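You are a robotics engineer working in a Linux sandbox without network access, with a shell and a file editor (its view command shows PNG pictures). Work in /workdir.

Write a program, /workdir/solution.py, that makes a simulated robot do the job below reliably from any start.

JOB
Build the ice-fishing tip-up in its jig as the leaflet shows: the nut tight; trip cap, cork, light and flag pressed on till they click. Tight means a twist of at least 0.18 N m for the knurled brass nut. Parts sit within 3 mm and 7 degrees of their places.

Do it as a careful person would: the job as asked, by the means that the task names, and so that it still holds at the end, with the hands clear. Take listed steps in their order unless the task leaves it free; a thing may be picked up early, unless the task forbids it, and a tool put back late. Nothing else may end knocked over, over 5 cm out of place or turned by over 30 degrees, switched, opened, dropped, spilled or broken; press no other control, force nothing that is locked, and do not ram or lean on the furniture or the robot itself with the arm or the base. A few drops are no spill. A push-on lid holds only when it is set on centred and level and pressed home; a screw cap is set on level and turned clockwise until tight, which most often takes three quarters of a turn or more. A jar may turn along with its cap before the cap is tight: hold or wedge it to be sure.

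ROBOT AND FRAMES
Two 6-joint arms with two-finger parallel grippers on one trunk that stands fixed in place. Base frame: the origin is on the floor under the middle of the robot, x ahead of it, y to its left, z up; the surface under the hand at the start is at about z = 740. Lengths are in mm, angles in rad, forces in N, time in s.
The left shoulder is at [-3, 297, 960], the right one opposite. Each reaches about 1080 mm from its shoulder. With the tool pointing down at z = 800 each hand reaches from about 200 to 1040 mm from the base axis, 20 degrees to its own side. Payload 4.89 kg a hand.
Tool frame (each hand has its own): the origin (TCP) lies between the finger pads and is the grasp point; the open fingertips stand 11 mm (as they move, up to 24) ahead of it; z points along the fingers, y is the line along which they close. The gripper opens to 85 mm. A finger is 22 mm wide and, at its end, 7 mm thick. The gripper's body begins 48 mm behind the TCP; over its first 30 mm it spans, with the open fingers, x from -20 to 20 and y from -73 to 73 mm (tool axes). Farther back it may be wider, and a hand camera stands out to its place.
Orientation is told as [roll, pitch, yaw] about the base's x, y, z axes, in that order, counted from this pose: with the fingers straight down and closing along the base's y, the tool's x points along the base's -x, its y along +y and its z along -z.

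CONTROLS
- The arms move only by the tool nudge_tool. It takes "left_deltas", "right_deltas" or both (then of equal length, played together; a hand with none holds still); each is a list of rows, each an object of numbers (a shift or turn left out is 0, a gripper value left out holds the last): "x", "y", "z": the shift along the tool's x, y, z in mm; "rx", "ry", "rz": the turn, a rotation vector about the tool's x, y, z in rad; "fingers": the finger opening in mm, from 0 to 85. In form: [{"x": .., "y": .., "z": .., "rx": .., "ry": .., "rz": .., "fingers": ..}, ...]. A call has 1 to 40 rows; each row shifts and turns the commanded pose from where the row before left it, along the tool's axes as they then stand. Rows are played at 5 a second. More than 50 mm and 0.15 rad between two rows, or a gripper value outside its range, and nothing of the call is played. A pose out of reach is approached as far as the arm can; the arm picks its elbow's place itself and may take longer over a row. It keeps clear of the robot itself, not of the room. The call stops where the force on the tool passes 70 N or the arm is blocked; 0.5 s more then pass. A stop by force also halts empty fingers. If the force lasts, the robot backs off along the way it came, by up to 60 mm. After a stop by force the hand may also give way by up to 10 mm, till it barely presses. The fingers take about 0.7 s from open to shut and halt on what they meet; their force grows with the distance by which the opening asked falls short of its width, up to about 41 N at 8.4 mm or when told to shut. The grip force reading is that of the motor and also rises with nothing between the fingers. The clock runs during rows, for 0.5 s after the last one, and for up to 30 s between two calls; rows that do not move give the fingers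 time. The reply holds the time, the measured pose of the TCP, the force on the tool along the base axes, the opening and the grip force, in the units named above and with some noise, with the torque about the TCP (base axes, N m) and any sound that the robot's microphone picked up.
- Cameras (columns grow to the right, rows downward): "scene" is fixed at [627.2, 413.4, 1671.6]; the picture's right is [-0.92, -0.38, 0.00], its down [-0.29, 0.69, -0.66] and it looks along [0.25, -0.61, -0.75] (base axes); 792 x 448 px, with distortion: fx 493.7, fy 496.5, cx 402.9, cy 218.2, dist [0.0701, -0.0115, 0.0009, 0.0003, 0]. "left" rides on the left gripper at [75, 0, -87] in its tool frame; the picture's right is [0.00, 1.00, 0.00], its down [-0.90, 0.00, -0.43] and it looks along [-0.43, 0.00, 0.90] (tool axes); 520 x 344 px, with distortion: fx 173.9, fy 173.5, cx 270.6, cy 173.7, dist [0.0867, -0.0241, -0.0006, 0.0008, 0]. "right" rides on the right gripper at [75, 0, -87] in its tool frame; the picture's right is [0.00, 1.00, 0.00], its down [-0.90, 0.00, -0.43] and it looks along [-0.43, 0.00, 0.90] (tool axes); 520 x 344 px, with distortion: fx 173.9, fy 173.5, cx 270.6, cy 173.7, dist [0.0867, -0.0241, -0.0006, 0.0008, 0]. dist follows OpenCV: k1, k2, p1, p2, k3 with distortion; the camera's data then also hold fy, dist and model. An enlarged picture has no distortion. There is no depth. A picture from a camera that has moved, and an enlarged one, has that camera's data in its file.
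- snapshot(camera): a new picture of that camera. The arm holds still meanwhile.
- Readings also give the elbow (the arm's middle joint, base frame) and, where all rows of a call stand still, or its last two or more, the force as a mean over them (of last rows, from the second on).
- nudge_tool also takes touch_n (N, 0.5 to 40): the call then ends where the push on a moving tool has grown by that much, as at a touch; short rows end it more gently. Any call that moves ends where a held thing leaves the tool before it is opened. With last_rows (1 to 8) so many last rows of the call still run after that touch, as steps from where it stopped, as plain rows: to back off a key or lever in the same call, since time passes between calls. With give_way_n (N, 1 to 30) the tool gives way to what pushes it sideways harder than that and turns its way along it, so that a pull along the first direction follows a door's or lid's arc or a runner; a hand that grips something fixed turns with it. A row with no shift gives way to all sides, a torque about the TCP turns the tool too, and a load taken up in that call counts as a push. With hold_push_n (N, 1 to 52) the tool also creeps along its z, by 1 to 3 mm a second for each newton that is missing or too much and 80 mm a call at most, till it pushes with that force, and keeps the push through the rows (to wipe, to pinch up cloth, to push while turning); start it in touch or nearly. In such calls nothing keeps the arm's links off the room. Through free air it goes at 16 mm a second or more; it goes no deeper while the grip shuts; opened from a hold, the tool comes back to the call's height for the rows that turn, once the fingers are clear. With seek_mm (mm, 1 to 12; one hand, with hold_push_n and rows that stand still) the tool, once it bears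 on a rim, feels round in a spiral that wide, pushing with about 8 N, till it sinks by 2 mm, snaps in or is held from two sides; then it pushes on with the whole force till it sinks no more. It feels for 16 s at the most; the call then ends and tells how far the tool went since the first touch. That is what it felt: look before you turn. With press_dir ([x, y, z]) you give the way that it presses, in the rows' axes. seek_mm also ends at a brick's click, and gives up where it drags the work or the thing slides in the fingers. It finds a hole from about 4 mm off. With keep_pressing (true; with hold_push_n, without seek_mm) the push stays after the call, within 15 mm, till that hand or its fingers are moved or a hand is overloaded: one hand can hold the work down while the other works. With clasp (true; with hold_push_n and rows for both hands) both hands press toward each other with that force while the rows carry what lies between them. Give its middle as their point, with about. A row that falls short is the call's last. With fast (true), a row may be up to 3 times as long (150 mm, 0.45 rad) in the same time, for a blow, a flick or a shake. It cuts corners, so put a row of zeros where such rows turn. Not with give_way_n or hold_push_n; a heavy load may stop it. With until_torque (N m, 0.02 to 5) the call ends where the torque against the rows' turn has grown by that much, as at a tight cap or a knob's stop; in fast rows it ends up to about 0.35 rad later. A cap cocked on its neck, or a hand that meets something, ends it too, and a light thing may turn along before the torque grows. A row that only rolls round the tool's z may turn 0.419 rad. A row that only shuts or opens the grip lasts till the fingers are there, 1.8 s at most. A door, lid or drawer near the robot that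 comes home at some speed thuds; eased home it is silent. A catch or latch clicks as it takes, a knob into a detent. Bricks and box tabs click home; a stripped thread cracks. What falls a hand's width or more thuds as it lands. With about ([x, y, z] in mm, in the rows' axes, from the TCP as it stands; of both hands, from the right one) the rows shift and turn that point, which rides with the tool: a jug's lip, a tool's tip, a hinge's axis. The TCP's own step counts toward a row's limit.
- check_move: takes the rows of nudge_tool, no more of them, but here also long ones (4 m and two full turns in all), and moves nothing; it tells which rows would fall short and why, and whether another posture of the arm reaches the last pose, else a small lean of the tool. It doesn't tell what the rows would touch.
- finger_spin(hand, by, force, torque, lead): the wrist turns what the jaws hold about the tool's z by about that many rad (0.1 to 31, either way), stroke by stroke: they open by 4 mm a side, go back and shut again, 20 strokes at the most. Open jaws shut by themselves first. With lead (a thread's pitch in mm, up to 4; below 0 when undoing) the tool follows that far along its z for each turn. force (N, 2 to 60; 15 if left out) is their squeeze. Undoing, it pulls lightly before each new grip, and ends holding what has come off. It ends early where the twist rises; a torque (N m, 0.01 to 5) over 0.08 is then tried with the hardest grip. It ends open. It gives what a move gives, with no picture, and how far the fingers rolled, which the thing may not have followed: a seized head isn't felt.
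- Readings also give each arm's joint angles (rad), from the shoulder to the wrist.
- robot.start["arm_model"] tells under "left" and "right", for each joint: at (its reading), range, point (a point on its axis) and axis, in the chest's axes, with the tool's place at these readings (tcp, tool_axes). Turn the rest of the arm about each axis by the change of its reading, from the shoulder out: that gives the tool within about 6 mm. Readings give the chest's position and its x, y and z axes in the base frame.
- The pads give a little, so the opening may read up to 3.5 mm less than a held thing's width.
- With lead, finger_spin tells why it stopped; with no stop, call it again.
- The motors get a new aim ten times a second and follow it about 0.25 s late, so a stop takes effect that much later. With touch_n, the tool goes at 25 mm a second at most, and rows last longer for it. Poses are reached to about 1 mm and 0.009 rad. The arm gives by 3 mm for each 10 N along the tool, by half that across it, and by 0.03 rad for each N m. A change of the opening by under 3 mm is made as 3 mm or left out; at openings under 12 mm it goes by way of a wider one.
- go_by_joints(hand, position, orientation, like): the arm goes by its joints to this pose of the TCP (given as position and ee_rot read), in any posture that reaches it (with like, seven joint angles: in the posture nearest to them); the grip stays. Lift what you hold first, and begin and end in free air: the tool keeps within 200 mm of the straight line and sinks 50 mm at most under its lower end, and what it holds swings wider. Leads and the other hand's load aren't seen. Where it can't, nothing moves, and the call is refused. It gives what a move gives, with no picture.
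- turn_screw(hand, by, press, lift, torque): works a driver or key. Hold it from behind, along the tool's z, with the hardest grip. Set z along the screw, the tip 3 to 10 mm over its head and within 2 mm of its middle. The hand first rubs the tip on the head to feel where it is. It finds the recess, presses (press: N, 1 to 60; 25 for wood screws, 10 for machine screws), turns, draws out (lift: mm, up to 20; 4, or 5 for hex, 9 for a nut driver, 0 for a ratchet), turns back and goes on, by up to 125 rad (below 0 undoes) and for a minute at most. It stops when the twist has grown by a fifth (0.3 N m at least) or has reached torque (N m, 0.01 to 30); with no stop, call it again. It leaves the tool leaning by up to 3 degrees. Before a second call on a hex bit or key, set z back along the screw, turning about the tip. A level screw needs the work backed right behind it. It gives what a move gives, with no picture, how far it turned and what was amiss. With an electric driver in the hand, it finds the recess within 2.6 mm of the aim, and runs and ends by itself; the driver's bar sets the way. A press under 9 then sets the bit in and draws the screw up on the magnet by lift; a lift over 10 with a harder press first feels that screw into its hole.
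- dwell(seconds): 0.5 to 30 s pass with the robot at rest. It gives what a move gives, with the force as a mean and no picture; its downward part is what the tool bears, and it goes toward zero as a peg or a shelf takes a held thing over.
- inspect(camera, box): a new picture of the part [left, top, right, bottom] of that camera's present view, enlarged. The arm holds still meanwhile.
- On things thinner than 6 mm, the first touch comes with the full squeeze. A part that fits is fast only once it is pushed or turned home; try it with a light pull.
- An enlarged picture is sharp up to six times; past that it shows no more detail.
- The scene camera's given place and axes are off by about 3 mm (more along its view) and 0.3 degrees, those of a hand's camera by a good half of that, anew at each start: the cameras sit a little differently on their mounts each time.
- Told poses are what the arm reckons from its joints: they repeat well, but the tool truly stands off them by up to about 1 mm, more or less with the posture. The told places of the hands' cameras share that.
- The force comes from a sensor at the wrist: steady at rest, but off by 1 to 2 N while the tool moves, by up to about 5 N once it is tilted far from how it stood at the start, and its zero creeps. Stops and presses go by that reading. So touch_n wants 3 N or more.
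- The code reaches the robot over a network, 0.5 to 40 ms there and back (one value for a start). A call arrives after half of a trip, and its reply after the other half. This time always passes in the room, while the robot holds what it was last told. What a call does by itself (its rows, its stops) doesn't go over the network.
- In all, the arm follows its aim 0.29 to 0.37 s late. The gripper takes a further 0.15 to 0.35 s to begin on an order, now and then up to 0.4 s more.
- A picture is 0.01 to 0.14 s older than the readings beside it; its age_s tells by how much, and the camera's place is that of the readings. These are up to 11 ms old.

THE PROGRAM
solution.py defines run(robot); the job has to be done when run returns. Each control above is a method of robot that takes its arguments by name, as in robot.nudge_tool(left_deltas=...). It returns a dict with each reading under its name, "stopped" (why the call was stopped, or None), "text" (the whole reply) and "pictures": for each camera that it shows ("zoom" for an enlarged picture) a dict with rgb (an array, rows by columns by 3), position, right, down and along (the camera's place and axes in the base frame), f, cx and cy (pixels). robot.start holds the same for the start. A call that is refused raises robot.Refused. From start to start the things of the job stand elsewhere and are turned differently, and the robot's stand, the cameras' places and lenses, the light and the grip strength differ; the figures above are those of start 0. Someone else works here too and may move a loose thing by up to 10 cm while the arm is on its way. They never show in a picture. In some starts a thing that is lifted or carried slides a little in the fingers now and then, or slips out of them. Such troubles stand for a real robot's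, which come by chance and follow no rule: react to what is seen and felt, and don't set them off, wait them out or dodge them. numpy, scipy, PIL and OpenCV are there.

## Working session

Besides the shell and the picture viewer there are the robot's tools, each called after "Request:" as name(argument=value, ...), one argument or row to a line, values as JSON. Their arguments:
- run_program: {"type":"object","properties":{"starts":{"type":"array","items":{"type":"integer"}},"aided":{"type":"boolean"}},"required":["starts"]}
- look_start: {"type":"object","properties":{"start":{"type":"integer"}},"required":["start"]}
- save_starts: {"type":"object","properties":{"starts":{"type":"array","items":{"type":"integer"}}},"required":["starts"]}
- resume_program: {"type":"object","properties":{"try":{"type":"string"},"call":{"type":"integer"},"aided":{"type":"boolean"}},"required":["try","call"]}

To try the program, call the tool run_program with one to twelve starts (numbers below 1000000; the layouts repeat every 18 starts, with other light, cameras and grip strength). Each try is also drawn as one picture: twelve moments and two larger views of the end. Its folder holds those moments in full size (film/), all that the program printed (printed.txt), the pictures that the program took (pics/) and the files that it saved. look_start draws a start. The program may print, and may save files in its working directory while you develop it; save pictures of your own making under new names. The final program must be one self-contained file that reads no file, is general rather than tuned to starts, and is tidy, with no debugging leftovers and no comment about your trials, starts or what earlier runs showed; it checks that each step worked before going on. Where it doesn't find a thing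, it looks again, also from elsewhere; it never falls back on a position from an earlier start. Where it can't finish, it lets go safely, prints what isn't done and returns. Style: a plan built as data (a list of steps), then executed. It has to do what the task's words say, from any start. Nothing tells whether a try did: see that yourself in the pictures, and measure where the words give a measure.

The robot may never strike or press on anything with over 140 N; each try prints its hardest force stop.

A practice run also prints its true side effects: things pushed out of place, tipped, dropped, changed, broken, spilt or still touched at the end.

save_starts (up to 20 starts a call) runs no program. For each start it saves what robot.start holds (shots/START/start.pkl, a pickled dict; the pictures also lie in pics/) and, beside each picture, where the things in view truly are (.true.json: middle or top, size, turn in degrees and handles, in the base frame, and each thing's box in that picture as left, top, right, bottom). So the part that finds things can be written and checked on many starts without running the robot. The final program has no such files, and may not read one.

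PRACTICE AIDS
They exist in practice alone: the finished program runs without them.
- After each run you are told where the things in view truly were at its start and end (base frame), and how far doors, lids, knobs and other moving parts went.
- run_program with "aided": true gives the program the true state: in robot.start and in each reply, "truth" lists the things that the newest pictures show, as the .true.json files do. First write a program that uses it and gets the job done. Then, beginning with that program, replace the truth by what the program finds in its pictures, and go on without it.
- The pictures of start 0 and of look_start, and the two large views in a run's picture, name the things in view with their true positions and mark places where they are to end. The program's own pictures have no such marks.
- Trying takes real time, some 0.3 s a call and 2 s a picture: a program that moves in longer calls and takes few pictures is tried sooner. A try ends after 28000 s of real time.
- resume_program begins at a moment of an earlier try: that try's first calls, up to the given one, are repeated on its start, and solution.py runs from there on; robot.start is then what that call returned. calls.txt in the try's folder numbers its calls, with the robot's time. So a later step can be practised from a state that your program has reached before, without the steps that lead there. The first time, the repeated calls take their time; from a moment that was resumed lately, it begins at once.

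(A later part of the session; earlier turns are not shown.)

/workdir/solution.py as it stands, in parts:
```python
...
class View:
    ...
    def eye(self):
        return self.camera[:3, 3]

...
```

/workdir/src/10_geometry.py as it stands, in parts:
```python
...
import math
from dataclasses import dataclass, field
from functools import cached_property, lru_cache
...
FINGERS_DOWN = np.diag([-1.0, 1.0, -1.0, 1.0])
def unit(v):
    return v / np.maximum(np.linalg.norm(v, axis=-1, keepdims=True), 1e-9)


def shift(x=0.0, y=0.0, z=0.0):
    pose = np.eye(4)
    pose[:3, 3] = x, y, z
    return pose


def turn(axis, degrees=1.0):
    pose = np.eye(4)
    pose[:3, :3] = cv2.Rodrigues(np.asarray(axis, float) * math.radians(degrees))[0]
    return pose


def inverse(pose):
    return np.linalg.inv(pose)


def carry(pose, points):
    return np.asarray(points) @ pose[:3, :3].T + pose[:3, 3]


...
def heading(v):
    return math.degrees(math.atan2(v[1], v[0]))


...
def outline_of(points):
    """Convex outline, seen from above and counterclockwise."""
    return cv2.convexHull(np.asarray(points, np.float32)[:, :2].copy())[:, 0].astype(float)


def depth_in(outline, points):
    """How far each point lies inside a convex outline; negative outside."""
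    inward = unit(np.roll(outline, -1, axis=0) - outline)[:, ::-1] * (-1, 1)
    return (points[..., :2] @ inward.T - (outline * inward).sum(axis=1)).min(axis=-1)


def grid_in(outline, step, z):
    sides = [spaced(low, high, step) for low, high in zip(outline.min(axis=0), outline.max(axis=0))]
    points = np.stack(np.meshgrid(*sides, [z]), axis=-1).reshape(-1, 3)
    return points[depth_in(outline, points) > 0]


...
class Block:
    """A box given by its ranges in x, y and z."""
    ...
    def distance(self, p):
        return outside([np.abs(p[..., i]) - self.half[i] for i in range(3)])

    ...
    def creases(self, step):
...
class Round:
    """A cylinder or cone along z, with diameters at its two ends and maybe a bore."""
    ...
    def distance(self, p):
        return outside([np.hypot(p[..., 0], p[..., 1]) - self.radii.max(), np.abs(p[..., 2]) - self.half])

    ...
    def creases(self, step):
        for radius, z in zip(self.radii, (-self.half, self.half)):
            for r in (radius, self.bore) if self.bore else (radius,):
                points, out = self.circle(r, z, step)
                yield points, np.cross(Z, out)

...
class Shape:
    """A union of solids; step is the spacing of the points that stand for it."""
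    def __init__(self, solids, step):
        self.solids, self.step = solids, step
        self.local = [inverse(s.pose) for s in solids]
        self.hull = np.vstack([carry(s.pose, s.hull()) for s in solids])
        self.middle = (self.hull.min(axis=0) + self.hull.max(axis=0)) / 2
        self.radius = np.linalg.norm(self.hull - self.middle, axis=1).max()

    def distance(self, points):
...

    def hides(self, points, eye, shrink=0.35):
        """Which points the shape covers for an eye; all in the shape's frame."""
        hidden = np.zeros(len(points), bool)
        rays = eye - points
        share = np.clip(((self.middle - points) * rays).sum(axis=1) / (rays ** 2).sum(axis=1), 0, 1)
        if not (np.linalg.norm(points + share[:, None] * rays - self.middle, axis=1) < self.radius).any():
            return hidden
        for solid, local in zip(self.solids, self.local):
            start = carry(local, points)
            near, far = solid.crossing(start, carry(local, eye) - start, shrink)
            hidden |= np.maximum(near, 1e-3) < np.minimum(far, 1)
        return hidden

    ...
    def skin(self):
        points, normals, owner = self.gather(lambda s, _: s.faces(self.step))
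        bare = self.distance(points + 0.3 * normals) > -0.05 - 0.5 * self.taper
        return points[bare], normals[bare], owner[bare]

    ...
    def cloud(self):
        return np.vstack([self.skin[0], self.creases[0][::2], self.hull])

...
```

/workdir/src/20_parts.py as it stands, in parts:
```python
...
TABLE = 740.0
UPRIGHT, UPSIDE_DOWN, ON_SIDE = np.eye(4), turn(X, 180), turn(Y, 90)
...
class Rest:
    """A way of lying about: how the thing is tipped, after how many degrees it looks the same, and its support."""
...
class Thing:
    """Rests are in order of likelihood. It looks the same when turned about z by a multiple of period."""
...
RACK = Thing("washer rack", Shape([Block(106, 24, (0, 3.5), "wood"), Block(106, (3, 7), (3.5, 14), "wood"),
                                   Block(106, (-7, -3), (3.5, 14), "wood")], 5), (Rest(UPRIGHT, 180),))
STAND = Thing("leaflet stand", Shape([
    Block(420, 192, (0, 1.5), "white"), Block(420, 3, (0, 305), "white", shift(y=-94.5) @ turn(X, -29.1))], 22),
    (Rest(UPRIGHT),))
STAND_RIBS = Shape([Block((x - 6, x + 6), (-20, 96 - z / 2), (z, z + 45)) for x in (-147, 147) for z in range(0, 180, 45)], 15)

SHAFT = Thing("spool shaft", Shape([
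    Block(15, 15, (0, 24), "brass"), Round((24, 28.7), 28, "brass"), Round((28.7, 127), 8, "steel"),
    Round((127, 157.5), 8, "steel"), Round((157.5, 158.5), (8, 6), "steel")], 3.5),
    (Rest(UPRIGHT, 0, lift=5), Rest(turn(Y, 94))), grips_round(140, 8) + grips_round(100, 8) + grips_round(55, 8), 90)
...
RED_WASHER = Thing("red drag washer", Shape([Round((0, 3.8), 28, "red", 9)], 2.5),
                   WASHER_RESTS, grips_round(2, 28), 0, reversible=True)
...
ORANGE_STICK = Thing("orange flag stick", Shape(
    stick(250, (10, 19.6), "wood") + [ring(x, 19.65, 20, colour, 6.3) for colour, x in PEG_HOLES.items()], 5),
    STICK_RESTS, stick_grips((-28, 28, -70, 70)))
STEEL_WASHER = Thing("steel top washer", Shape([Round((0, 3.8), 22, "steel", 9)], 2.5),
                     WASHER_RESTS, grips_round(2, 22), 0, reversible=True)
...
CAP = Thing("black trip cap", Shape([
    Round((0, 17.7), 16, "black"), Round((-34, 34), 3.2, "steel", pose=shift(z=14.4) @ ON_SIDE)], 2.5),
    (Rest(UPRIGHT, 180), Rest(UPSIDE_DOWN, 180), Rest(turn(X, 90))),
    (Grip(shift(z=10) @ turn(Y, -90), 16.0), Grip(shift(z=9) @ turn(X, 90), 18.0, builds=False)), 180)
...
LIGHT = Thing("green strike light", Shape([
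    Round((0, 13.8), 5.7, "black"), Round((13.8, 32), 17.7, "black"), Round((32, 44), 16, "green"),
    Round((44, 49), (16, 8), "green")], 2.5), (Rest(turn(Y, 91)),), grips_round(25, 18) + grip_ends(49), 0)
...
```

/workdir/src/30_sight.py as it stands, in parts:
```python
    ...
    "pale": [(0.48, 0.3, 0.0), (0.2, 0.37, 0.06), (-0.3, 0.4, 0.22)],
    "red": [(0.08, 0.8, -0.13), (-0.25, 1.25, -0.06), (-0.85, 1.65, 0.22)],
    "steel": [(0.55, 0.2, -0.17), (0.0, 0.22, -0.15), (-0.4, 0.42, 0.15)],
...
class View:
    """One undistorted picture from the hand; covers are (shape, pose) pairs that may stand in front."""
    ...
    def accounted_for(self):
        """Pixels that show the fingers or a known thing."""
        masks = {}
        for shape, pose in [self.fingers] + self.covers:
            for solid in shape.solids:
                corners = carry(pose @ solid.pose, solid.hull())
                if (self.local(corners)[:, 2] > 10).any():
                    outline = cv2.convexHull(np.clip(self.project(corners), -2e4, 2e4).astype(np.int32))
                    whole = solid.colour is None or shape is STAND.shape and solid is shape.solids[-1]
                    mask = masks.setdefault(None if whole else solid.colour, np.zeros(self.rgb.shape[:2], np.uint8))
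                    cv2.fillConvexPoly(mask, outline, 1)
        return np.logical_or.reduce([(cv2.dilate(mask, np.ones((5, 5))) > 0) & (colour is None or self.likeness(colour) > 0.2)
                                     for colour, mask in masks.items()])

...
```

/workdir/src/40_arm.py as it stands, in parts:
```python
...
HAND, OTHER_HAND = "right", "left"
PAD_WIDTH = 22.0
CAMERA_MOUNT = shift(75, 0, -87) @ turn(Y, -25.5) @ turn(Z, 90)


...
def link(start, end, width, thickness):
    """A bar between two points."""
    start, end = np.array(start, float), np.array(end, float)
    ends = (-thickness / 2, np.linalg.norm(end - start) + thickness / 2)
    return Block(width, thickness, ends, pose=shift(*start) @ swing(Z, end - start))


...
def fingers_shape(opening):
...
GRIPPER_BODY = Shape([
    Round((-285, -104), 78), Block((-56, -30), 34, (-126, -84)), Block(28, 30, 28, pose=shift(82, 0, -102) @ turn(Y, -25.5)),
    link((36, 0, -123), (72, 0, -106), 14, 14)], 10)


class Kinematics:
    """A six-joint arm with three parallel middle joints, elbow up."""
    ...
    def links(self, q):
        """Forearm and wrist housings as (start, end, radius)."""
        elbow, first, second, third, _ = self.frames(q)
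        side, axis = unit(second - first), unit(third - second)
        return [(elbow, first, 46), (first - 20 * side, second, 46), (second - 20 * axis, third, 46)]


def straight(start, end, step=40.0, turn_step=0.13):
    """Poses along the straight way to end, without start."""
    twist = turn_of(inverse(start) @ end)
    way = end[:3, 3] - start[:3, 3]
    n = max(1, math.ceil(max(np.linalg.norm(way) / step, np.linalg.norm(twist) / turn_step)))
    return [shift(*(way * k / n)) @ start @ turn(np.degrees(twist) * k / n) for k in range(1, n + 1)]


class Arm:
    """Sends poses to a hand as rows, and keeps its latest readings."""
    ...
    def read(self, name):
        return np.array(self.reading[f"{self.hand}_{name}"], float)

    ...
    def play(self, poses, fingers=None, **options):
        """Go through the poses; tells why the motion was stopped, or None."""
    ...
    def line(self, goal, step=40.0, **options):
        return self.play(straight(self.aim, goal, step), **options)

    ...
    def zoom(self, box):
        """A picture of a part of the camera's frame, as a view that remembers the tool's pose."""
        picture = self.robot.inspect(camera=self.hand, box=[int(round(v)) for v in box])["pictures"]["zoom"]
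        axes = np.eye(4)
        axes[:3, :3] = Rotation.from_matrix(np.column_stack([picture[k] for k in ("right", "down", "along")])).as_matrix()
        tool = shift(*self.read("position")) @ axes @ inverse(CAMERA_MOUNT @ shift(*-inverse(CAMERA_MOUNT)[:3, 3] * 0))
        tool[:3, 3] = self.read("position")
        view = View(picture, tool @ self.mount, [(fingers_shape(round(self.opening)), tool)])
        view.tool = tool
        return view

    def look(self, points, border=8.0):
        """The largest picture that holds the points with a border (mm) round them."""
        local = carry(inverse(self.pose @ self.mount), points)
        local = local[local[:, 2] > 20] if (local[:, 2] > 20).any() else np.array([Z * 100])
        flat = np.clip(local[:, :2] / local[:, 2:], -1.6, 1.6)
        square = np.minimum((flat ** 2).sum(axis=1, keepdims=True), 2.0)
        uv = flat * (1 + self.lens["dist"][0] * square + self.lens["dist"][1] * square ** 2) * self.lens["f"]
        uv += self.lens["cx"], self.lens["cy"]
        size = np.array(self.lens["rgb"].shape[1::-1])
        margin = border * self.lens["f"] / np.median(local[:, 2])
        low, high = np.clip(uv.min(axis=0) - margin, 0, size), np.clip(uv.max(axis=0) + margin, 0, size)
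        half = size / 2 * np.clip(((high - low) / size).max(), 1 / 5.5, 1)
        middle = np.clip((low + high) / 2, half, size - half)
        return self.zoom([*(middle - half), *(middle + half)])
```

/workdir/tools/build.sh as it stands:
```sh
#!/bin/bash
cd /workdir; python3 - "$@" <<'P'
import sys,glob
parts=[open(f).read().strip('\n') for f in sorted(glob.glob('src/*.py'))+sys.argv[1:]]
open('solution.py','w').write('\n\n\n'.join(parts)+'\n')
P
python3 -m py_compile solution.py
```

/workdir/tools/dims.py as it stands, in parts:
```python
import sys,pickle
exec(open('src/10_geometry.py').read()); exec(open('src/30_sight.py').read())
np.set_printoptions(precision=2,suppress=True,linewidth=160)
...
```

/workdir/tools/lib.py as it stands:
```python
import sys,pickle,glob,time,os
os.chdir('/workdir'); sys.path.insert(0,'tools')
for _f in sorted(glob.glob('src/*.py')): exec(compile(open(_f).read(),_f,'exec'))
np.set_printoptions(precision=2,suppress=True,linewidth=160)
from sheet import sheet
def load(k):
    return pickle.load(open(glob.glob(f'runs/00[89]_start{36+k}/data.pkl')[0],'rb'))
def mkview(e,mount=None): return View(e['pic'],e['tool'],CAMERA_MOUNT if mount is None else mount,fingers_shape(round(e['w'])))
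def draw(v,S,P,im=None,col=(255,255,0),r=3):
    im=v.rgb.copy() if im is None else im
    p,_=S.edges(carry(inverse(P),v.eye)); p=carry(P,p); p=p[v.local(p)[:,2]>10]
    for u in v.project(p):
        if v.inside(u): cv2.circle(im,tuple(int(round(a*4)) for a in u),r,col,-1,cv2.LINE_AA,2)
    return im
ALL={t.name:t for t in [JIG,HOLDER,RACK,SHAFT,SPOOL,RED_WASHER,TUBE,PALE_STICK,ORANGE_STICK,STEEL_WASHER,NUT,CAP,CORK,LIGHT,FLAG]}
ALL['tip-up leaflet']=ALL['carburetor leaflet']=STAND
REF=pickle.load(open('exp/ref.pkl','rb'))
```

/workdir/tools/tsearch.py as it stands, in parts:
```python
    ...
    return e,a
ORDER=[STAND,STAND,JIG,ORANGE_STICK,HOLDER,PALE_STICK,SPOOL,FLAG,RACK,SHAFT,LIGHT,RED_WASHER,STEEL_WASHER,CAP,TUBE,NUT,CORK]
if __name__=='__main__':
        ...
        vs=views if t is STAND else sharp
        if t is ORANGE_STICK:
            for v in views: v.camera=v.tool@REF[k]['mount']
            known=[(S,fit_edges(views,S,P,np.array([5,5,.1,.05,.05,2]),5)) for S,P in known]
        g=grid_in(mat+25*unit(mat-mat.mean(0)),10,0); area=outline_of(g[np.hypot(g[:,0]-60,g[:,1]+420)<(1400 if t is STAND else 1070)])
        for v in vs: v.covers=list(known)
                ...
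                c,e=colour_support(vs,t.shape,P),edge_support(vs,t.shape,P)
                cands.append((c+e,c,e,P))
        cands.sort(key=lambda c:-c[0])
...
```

View /tmp/s.png

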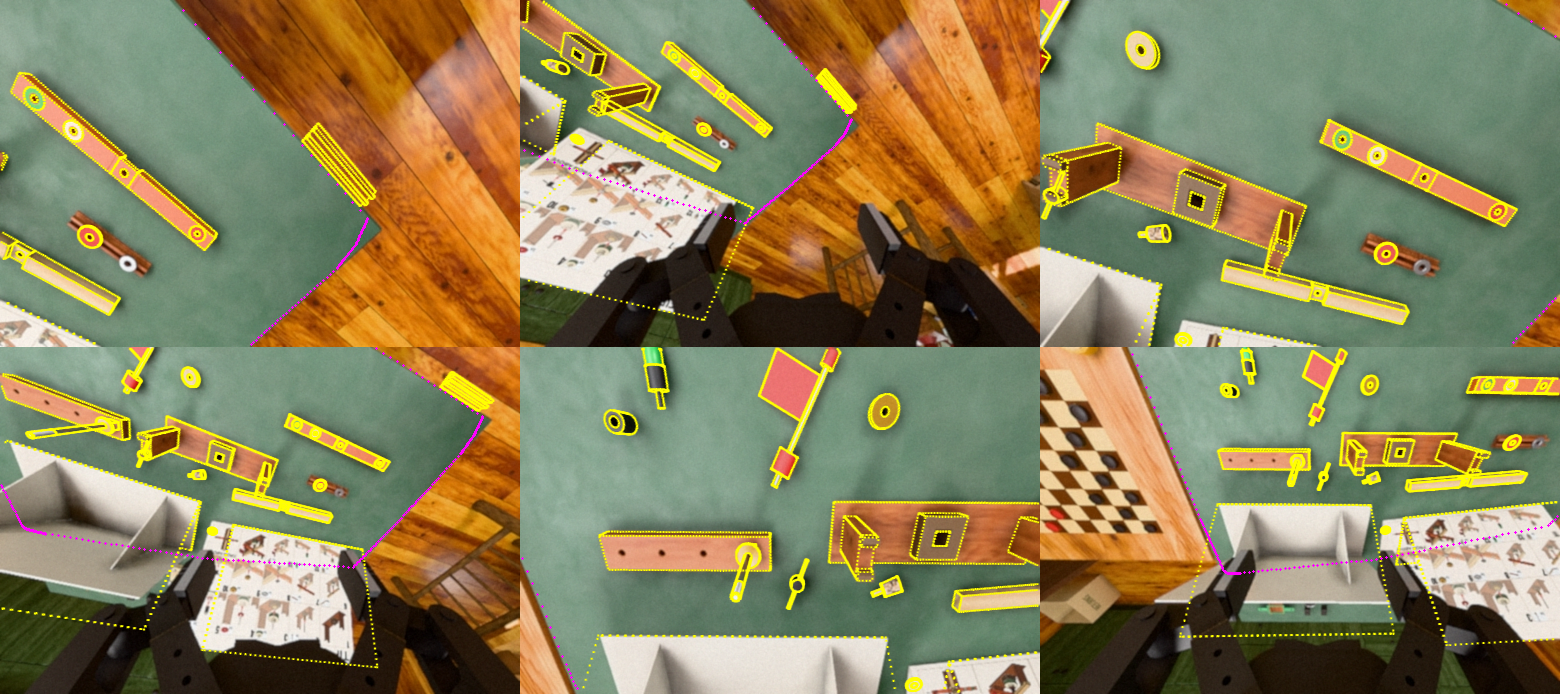

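```bash
cd /workdir && python - <<'E'
p='src/30_sight.py'; s=open(p).read()
s=s.replace('''    "red": [''','''    "paper": [(0.65, 0.23, -0.13), (0.15, 0.29, -0.06), (-0.5, 0.33, 0.03), (-1.2, 0.42, 0.2)],
    "red": [''')
s=s.replace('''                    whole = solid.colour is None or shape is STAND.shape and solid is shape.solids[-1]
                    mask = masks.setdefault(None if whole else solid.colour, np.zeros(self.rgb.shape[:2], np.uint8))
''','''                    colour = None if solid is STAND_SHEET else solid.colour
                    mask = masks.setdefault(colour, np.zeros(self.rgb.shape[:2], np.uint8))
''')
open(p,'w').write(s)
p='src/20_parts.py'; s=open(p).read()
s=s.replace('''STAND = Thing("leaflet stand", Shape([
    Block(420, 192, (0, 1.5), "white"), Block(420, 3, (0, 305), "white", shift(y=-94.5) @ turn(X, -29.1))], 22),
    (Rest(UPRIGHT),))
''','''STAND_SHEET = Block(420, 3, (0, 305), "paper", shift(y=-94.5) @ turn(X, -29.1))
STAND = Thing("leaflet stand", Shape([Block(420, 192, (0, 1.5), "paper"), STAND_SHEET], 18), (Rest(UPRIGHT),))
''')
open(p,'w').write(s)
p='tools/tsearch.py'; s=open(p).read()
s=s.replace("FLAG,RACK,SHAFT,LIGHT,RED_WASHER,STEEL_WASHER,CAP","FLAG,SHAFT,LIGHT,RED_WASHER,STEEL_WASHER,RACK,CAP")
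s=s.replace("mat+25*unit","mat+(250 if t is STAND else 5)*unit")
s=s.replace("        if t is ORANGE_STICK:\n","        if t is ORANGE_STICK:\n            more=[mkview(e) for e in D['data'] if e['tag']=='jig'][::2]; views+=more; sharp+=more\n            for v in more: v.covers=list(known)\n")
s=s.replace("cands.append((c+e,","cands.append((.6*c+e,")
open(p,'w').write(s)
E
cat > tools/ts.sh <<'E'
export OMP_NUM_THREADS=1 OPENBLAS_NUM_THREADS=1; (python tools/tsearch.py 0 1 2 3 4 5 6 7 8 > /tmp/a.txt &  python tools/tsearch.py 9 10 11 12 13 14 15 16 17 > /tmp/b.txt; wait);  cat /tmp/a.txt /tmp/b.txt | python -c "
import sys,re
import numpy as np
A=[]
for l in sys.stdin:
    f=l.split('|'); print(l.split()[:2],[x.strip() for x in f if '**' in x or 'NONE' in x])
    A.append([[float(v) for v in re.search(r'(\S+)/(\S+) e(\S+)/\S+ f(\S+)',x).groups()] if '/' in x else [0]*4 for x in f]); names=[x.split()[-4] for x in f]
A=np.array(A)
for i,n in enumerate(names): print(n,'col min %.2f edge min %.2f q min %.2f false max %.2f margin min %.2f'%(A[:,i,0].min(),A[:,i,1].min(),(.6*A[:,i,0]+A[:,i,1]).min(),A[:,i,3].max(),(.6*A[:,i,0]+A[:,i,1]-A[:,i,3]).min()))
"
E
bash tools/ts.sh
```

```text
['0', '21s'] ['0 21s **stan 0.54/0.81 e3.7/180 f1.14']
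['1', '21s'] ['1 21s **stan 0.60/0.85 e3.4/180 f1.20']
['2', '20s'] ['2 20s **stan 0.63/0.67 e3.8/178 f1.05']
['3', '21s'] ['3 21s **stan 0.59/0.79 e3.9/180 f1.15', '**stan 0.61/0.42 e105.8/4 f0.79', '**spoo 0.68/0.23 e553.3/0 f0.64', '**wash 0.73/0.20 e222.4/0 f0.64']
['4', '22s'] []
['5', '20s'] ['5 20s **stan 0.60/0.77 e2.1/180 f1.13']
['6', '21s'] ['6 21s **stan 0.59/0.83 e2.1/180 f1.19', '**stan 0.50/0.81 e89.3/0 f1.11', '**shaf 0.18/0.45 e15.7/0 f0.56']
['7', '21s'] ['**stan 0.52/0.76 e6.8/180 f1.07', '**stic -0.48/0.10 e421.0/66 f-0.19']
['8', '20s'] ['8 20s **stan 0.61/0.81 e2.0/180 f1.18', '**stan 0.62/0.38 e11.4/4 f0.75']
['9', '21s'] ['9 21s **stan 0.63/0.85 e0.5/180 f1.23']
['10', '20s'] ['10 20s **stan 0.50/0.54 e179.5/178 f0.84', '**stan 0.48/0.36 e113.0/12 f0.65', '**wash 0.80/0.23 e680.0/0 f0.71']
['11', '23s'] ['11 23s **stan 0.62/0.41 e39.8/5 f0.78', '**stan 0.58/0.74 e1.3/180 f1.08', '**wash 0.82/0.13 e271.5/0 f0.62']
['12', '21s'] ['**stan 0.62/0.82 e1.8/180 f1.19', '**ligh 0.07/0.21 e28.3/93 f0.25']
['13', '23s'] ['13 23s **stan 0.61/0.78 e3.6/180 f1.14', '**stan 0.65/0.35 e106.3/27 f0.74', '**spoo 0.71/0.17 e465.8/0 f0.59', '**wash 0.84/0.14 e277.7/0 f0.65']
['14', '24s'] ['14 24s **stan 0.54/0.80 e2.2/180 f1.13', '**stan 0.60/0.43 e58.7/11 f0.78', '**wash 0.61/0.13 e305.3/0 f0.50']
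['15', '21s'] ['15 21s **stan 0.63/0.78 e1.1/179 f1.16']
['16', '23s'] ['16 23s **stan 0.60/0.78 e3.4/180 f1.15', '**stan 0.54/0.80 e48.1/1 f1.12', '**spoo 0.65/0.29 e576.2/0 f0.68']
['17', '21s'] ['**stan 0.58/0.38 e42.6/6 f0.73', '**wash 0.69/0.23 e325.1/0 f0.64']
stan col min 0.50 edge min 0.41 q min 0.78 false max 1.23 margin min -0.01
**stan col min 0.48 edge min 0.35 q min 0.65 false max 1.19 margin min -0.00
jig col min 0.49 edge min 0.60 q min 0.94 false max 0.58 margin min 0.43
stic col min -0.48 edge min 0.10 q min -0.19 false max 0.76 margin min 0.00
hold col min 0.38 edge min 0.59 q min 0.93 false max 1.04 margin min 0.06
stic col min 0.64 edge min 0.65 q min 1.11 false max 1.21 margin min 0.15
spoo col min 0.62 edge min 0.17 q min 0.60 false max 0.68 margin min -0.00
flag col min 0.32 edge min 0.60 q min 0.83 false max 0.79 margin min 0.31
shaf col min 0.18 edge min 0.45 q min 0.56 false max 0.56 margin min -0.00
ligh col min -0.02 edge min 0.21 q min 0.25 false max 0.57 margin min 0.00
wash col min 0.59 edge min 0.74 q min 1.11 false max 0.34 margin min 0.82
**wash col min 0.61 edge min 0.13 q min 0.50 false max 0.71 margin min -0.01
rack col min -0.10 edge min 0.58 q min 0.58 false max 0.58 margin min 0.23
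cap col min 0.21 edge min 0.60 q min 0.73 false max 0.67 margin min 0.37
tube col min -0.15 edge min 0.65 q min 0.58 false max 0.38 margin min 0.38
nut col min 0.20 edge min 0.81 q min 0.99 false max 0.50 margin min 0.56
cork col min 0.35 edge min 0.61 q min 0.96 false max 0.87 margin min 0.18
```

```bash
cd /workdir && python - <<'E'
p='src/10_geometry.py'; s=open(p).read()
s=s.replace('''        self.radius = np.linalg.norm(self.hull - self.middle, axis=1).max()
''','''        self.half = np.ptp(self.hull, axis=0) / 2
        self.radius = np.linalg.norm(self.hull - self.middle, axis=1).max()
''')
s=s.replace('''    def hides(self, points''','''    def nearest(self, points, far):
        """Distance of the nearest point, or far if that is less."""
        points = points[(np.abs(points - self.middle) < self.half + far).all(axis=1)]
        return min(far, self.distance(points).min()) if len(points) else far

    def hides(self, points''')
s=s.replace("np.vstack([self.skin[0], self.creases[0][::2], self.hull])","np.vstack([self.skin[0], self.creases[0][::2], self.hull])")
s+='''

def gap(one, other, far):
    """Distance between two (shape, pose) pairs, or far if that is less."""
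    (shape, pose), (other_shape, other_pose) = one, other
    relative = inverse(other_pose) @ pose
    box = np.abs(relative[:3, :3]) @ shape.half + other_shape.half + far
    if (np.abs(carry(relative, shape.middle) - other_shape.middle) > box).any():
        return far
    far = other_shape.nearest(carry(relative, shape.cloud), far)
    return far if far < 0 else shape.nearest(carry(inverse(relative), other_shape.cloud), far)
'''
open(p,'w').write(s)

p='src/20_parts.py'; s=open(p).read()
s=s[:s.index("STAND_SHEET =")]+'''STAND_SHEET = Block(420, 3, (0, 305), "paper", shift(y=-94.5) @ turn(X, -29.1))
STAND = Thing("leaflet stand", Shape([Block(420, 192, (0, 1.5), "paper"), STAND_SHEET], 18), (Rest(UPRIGHT),))
STAND_RIBS = Shape([Block(8, (-80, 0), (0, 200), pose=shift(x, 96) @ turn(X, 28)) for x in (-126, 126)], 12)
'''+s[s.index("\nSHAFT = "):]
open(p,'w').write(s)

p='src/40_arm.py'; s=open(p).read()
old=s[s.index("        axes = np.eye(4)\n"):s.index("    def look(")]
s=s.replace(old,'''        tool = shift(*self.read("position"))
        axes = Rotation.from_matrix(np.column_stack([picture[k] for k in ("right", "down", "along")])).as_matrix()
        tool[:3, :3] = axes @ CAMERA_MOUNT[:3, :3].T
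        return View(picture, tool, self.mount, fingers_shape(round(self.opening)))

''')
s=s.replace('''    Round((-285, -104), 78), Block((-56, -30), 34, (-126, -84)), Block(28, 30, 28, pose=shift(82, 0, -102) @ turn(Y, -25.5)),
    link((36, 0, -123), (72, 0, -106), 14, 14)], 10)
''','''    Round((-285, -104), 78), Block((-56, -30), 34, (-126, -84)),
    Block(28, 30, 28, pose=shift(82, 0, -102) @ turn(Y, -25.5)), link((36, 0, -123), (72, 0, -106), 14, 14)], 10)
''')
s=s.replace('''        return [(elbow, first, 46), (first - 20 * side, second, 46), (second - 20 * axis, third, 46)]
''','''        return np.vstack([np.linspace(elbow, first, 14), np.linspace(first - 20 * side, second, 6),
                          np.linspace(second - 20 * axis, third, 5)])
''').replace('"""Forearm and wrist housings as (start, end, radius)."""','"""Points along the middle of the forearm (the first 14) and of the wrist housings."""')
s=s.replace('PAD_WIDTH = 22.0\n','PAD_WIDTH = 22.0\nLINK_RADIUS = 46.0\n')
open(p,'w').write(s)
E
cat > src/50_bench.py <<'E'
# ---------------------------------------------------------------------------
# The bench: what stands where, how much room the arm has, and ways through the air.
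# ---------------------------------------------------------------------------

class Trouble(Exception):
    """Something that keeps a step from being done."""


@dataclass
class Bench:
    kinematics: Kinematics
    poses: dict = field(default_factory=dict)
    stands: list = field(default_factory=list)
    mat: np.ndarray = None
    floor: float = TABLE

    def but(self, changes):
        """The bench as it would be with things moved, or taken away (None)."""
        poses = {thing: pose for thing, pose in {**self.poses, **changes}.items() if pose is not None}
        return replace(self, poses=poses)

    @property
    def covers(self):
        return [(thing.shape, pose) for thing, pose in self.poses.items()] + [(STAND.shape, p) for p in self.stands]

    @property
    def obstacles(self):
        return self.covers + [(STAND_RIBS, pose) for pose in self.stands]

    def headroom(self, shape, pose):
        """Height of a shape over the table; beside the mat other things may lie."""
        corners = carry(pose, shape.hull)
        beside = 0 if self.mat is None or self.floor > TABLE else 30 * (depth_in(self.mat, corners) < -30)
        return (corners[:, 2] - beside).min() - self.floor

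    def room_for(self, shape, pose, far):
        for obstacle in self.obstacles:
            if (far := gap((shape, pose), obstacle, far)) < 0:
                break
        return far

    def room(self, tool, opening, far=12.0):
        """The least gap round the arm at a pose; its bulkier parts count as nearer than they are."""
        joints = self.kinematics.joints(tool)
        fingers = fingers_shape(round(opening))
        if joints is None or self.headroom(fingers, tool) < 0.8:
            return -1.0
        links = self.kinematics.links(joints)
        far = min(far, self.headroom(GRIPPER_BODY, tool) - 5, links[:, 2].min() - self.floor - LINK_RADIUS - 15,
                  GRIPPER_BODY.distance(carry(inverse(tool), links[:14])).min() - LINK_RADIUS - 10)
        if far > 0:
            far = self.room_for(fingers, tool, far)
        if far > 0:
            far = self.room_for(GRIPPER_BODY, tool, far + 5) - 5
        for shape, pose in self.obstacles if far > 0 else ():
            far = shape.nearest(carry(inverse(pose), links), far + LINK_RADIUS + 12) - LINK_RADIUS - 12
        return far

    def room_with(self, tool, opening, load, far=12.0):
        """The same with a load, which is a (shape, pose in the hand) pair or None."""
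        far = self.room(tool, opening, far)
        if load is None or far <= 0:
            return far
        shape, pose = load[0], tool @ load[1]
        return self.room_for(shape, pose, min(far, self.headroom(shape, pose)))

    def arc(self, start, end):
        """Poses between two sets of joint angles, each a row apart."""
        count = 1
        while True:
            poses = [self.kinematics.pose(q) for q in np.linspace(start, end, count + 1)]
            if all(len(straight(a, b, 30, 0.14)) == 1 for a, b in zip(poses, poses[1:])):
                return poses[1:]
            count += 1 + count // 4

    def detours(self, start, goal):
        """Chains of poses to go by: direct, then ever higher and nearer to the arm's base, then at random."""
        def raised(pose, up, inward):
            return shift(*(up * Z + inward * unit((self.kinematics.base - pose[:3, 3]) * (1, 1, 0)))) @ pose

        yield []
        for up, inward in ((40, 0), (80, 20), (130, 50), (180, 90), (240, 140), (60, 80), (120, 160)):
            height = min(start[2, 3], goal[2, 3]) + up
            yield [raised(pose, max(0, height - pose[2, 3]), inward * (pose[2, 3] < height)) for pose in (start, goal)]
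            yield [raised(start, up, inward), raised(goal, up, inward)]
        random = np.random.default_rng(0)
        for _ in range(60):
            ends = [raised(pose, random.uniform(0, 200), random.uniform(0, 150)) @ shift(z=-random.uniform(0, 80))
                    for pose in (start, goal)]
            azimuth = heading(ends[0][:3, 3] + ends[1][:3, 3] - 2 * self.kinematics.base)
            yield [ends[0], self.station(azimuth, random.uniform(550, 700), 1100), ends[1]]

    def route(self, start, roll, goal, opening, load=None):
        """Poses that lead to the goal with room to spare, or None. Roll is the wrist's last angle at the start."""
        rooms = [self.room_with(pose, opening, load, 25) for pose in (start, goal)]

        def needed(pose):
            return min(22, *(room - 1 + 0.1 * np.linalg.norm(pose[:3, 3] - end[:3, 3])
                             for room, end in zip(rooms, (start, goal))))

        for vias in self.detours(start, goal):
            joints = [self.kinematics.joints(pose, spare) for pose, spare in
                      [(start, -3)] + [(via, 5) for via in vias] + [(goal, 0)]]
            if any(q is None for q in joints):
                continue
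            joints[0][5] += 2 * math.pi * round((roll - joints[0][5]) / (2 * math.pi))
            poses = [pose for a, b in zip(joints, joints[1:]) for pose in self.arc(a, b)]
            if all(self.room_with(pose, opening, load, 25) >= needed(pose) for pose in poses[:-1]):
                return poses[:-1] + [goal]
        return None

    def station(self, azimuth, radius, height, tilt=0.0):
        """A tool pose in polar terms about the arm's base, tilted outward."""
        return (shift(*self.kinematics.base[:2], height) @ turn(Z, azimuth) @ shift(radius)
                @ turn(Y, -tilt) @ FINGERS_DOWN)

    def within_reach(self, outline, radius):
        points = grid_in(outline, 10, TABLE)
        return outline_of(points[np.linalg.norm((points - self.kinematics.base)[:, :2], axis=1) < radius])
E
sed -i 's/from dataclasses import dataclass, field/from dataclasses import dataclass, field, replace/' src/10_geometry.py
cat > exp/collect2.py <<'E'
import pickle
def run(robot):
    data=[]
    L=Arm(robot,'left'); L.line(shift(*L.pose[:2,3],1150)@FINGERS_DOWN); L.line(shift(330,520,1150)@FINGERS_DOWN)
    A=Arm(robot,'right'); K=Kinematics(robot.start['arm_model']['right'],np.array(robot.start['chest position']))
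    B=Bench(K,floor=TABLE+280)
    def keep(tag,v): data.append(dict(tag=tag,pic=dict(rgb=v.rgb,f=v.focal,cx=v.centre[0]+.5,cy=v.centre[1]+.5),tool=v.tool,w=A.opening))
    def goto(P):
        r=B.route(A.aim,A.read('joint angles')[-1],P,85)
        if r is None: print('no route',P[:3,3]); return
        s=A.play(r)
        if s: print(s)
    for az in (-20,3,26,49): goto(B.station(az,650,1080)); keep('survey',A.zoom([130,0,410,185]))
    for az in (48,34,20,6,-8,-22): goto(B.station(az,830,1080,8)); keep('survey',A.zoom([130,0,410,185]))
    for az in (-8,18,44): goto(B.station(az,780,1200,38)); keep('wide',A.zoom([90,0,450,215]))
    pickle.dump(dict(data=data),open('data2.pkl','wb'))
E
tools/build.sh exp/collect2.py; python -c "import solution"
```

```text
(no output)
```

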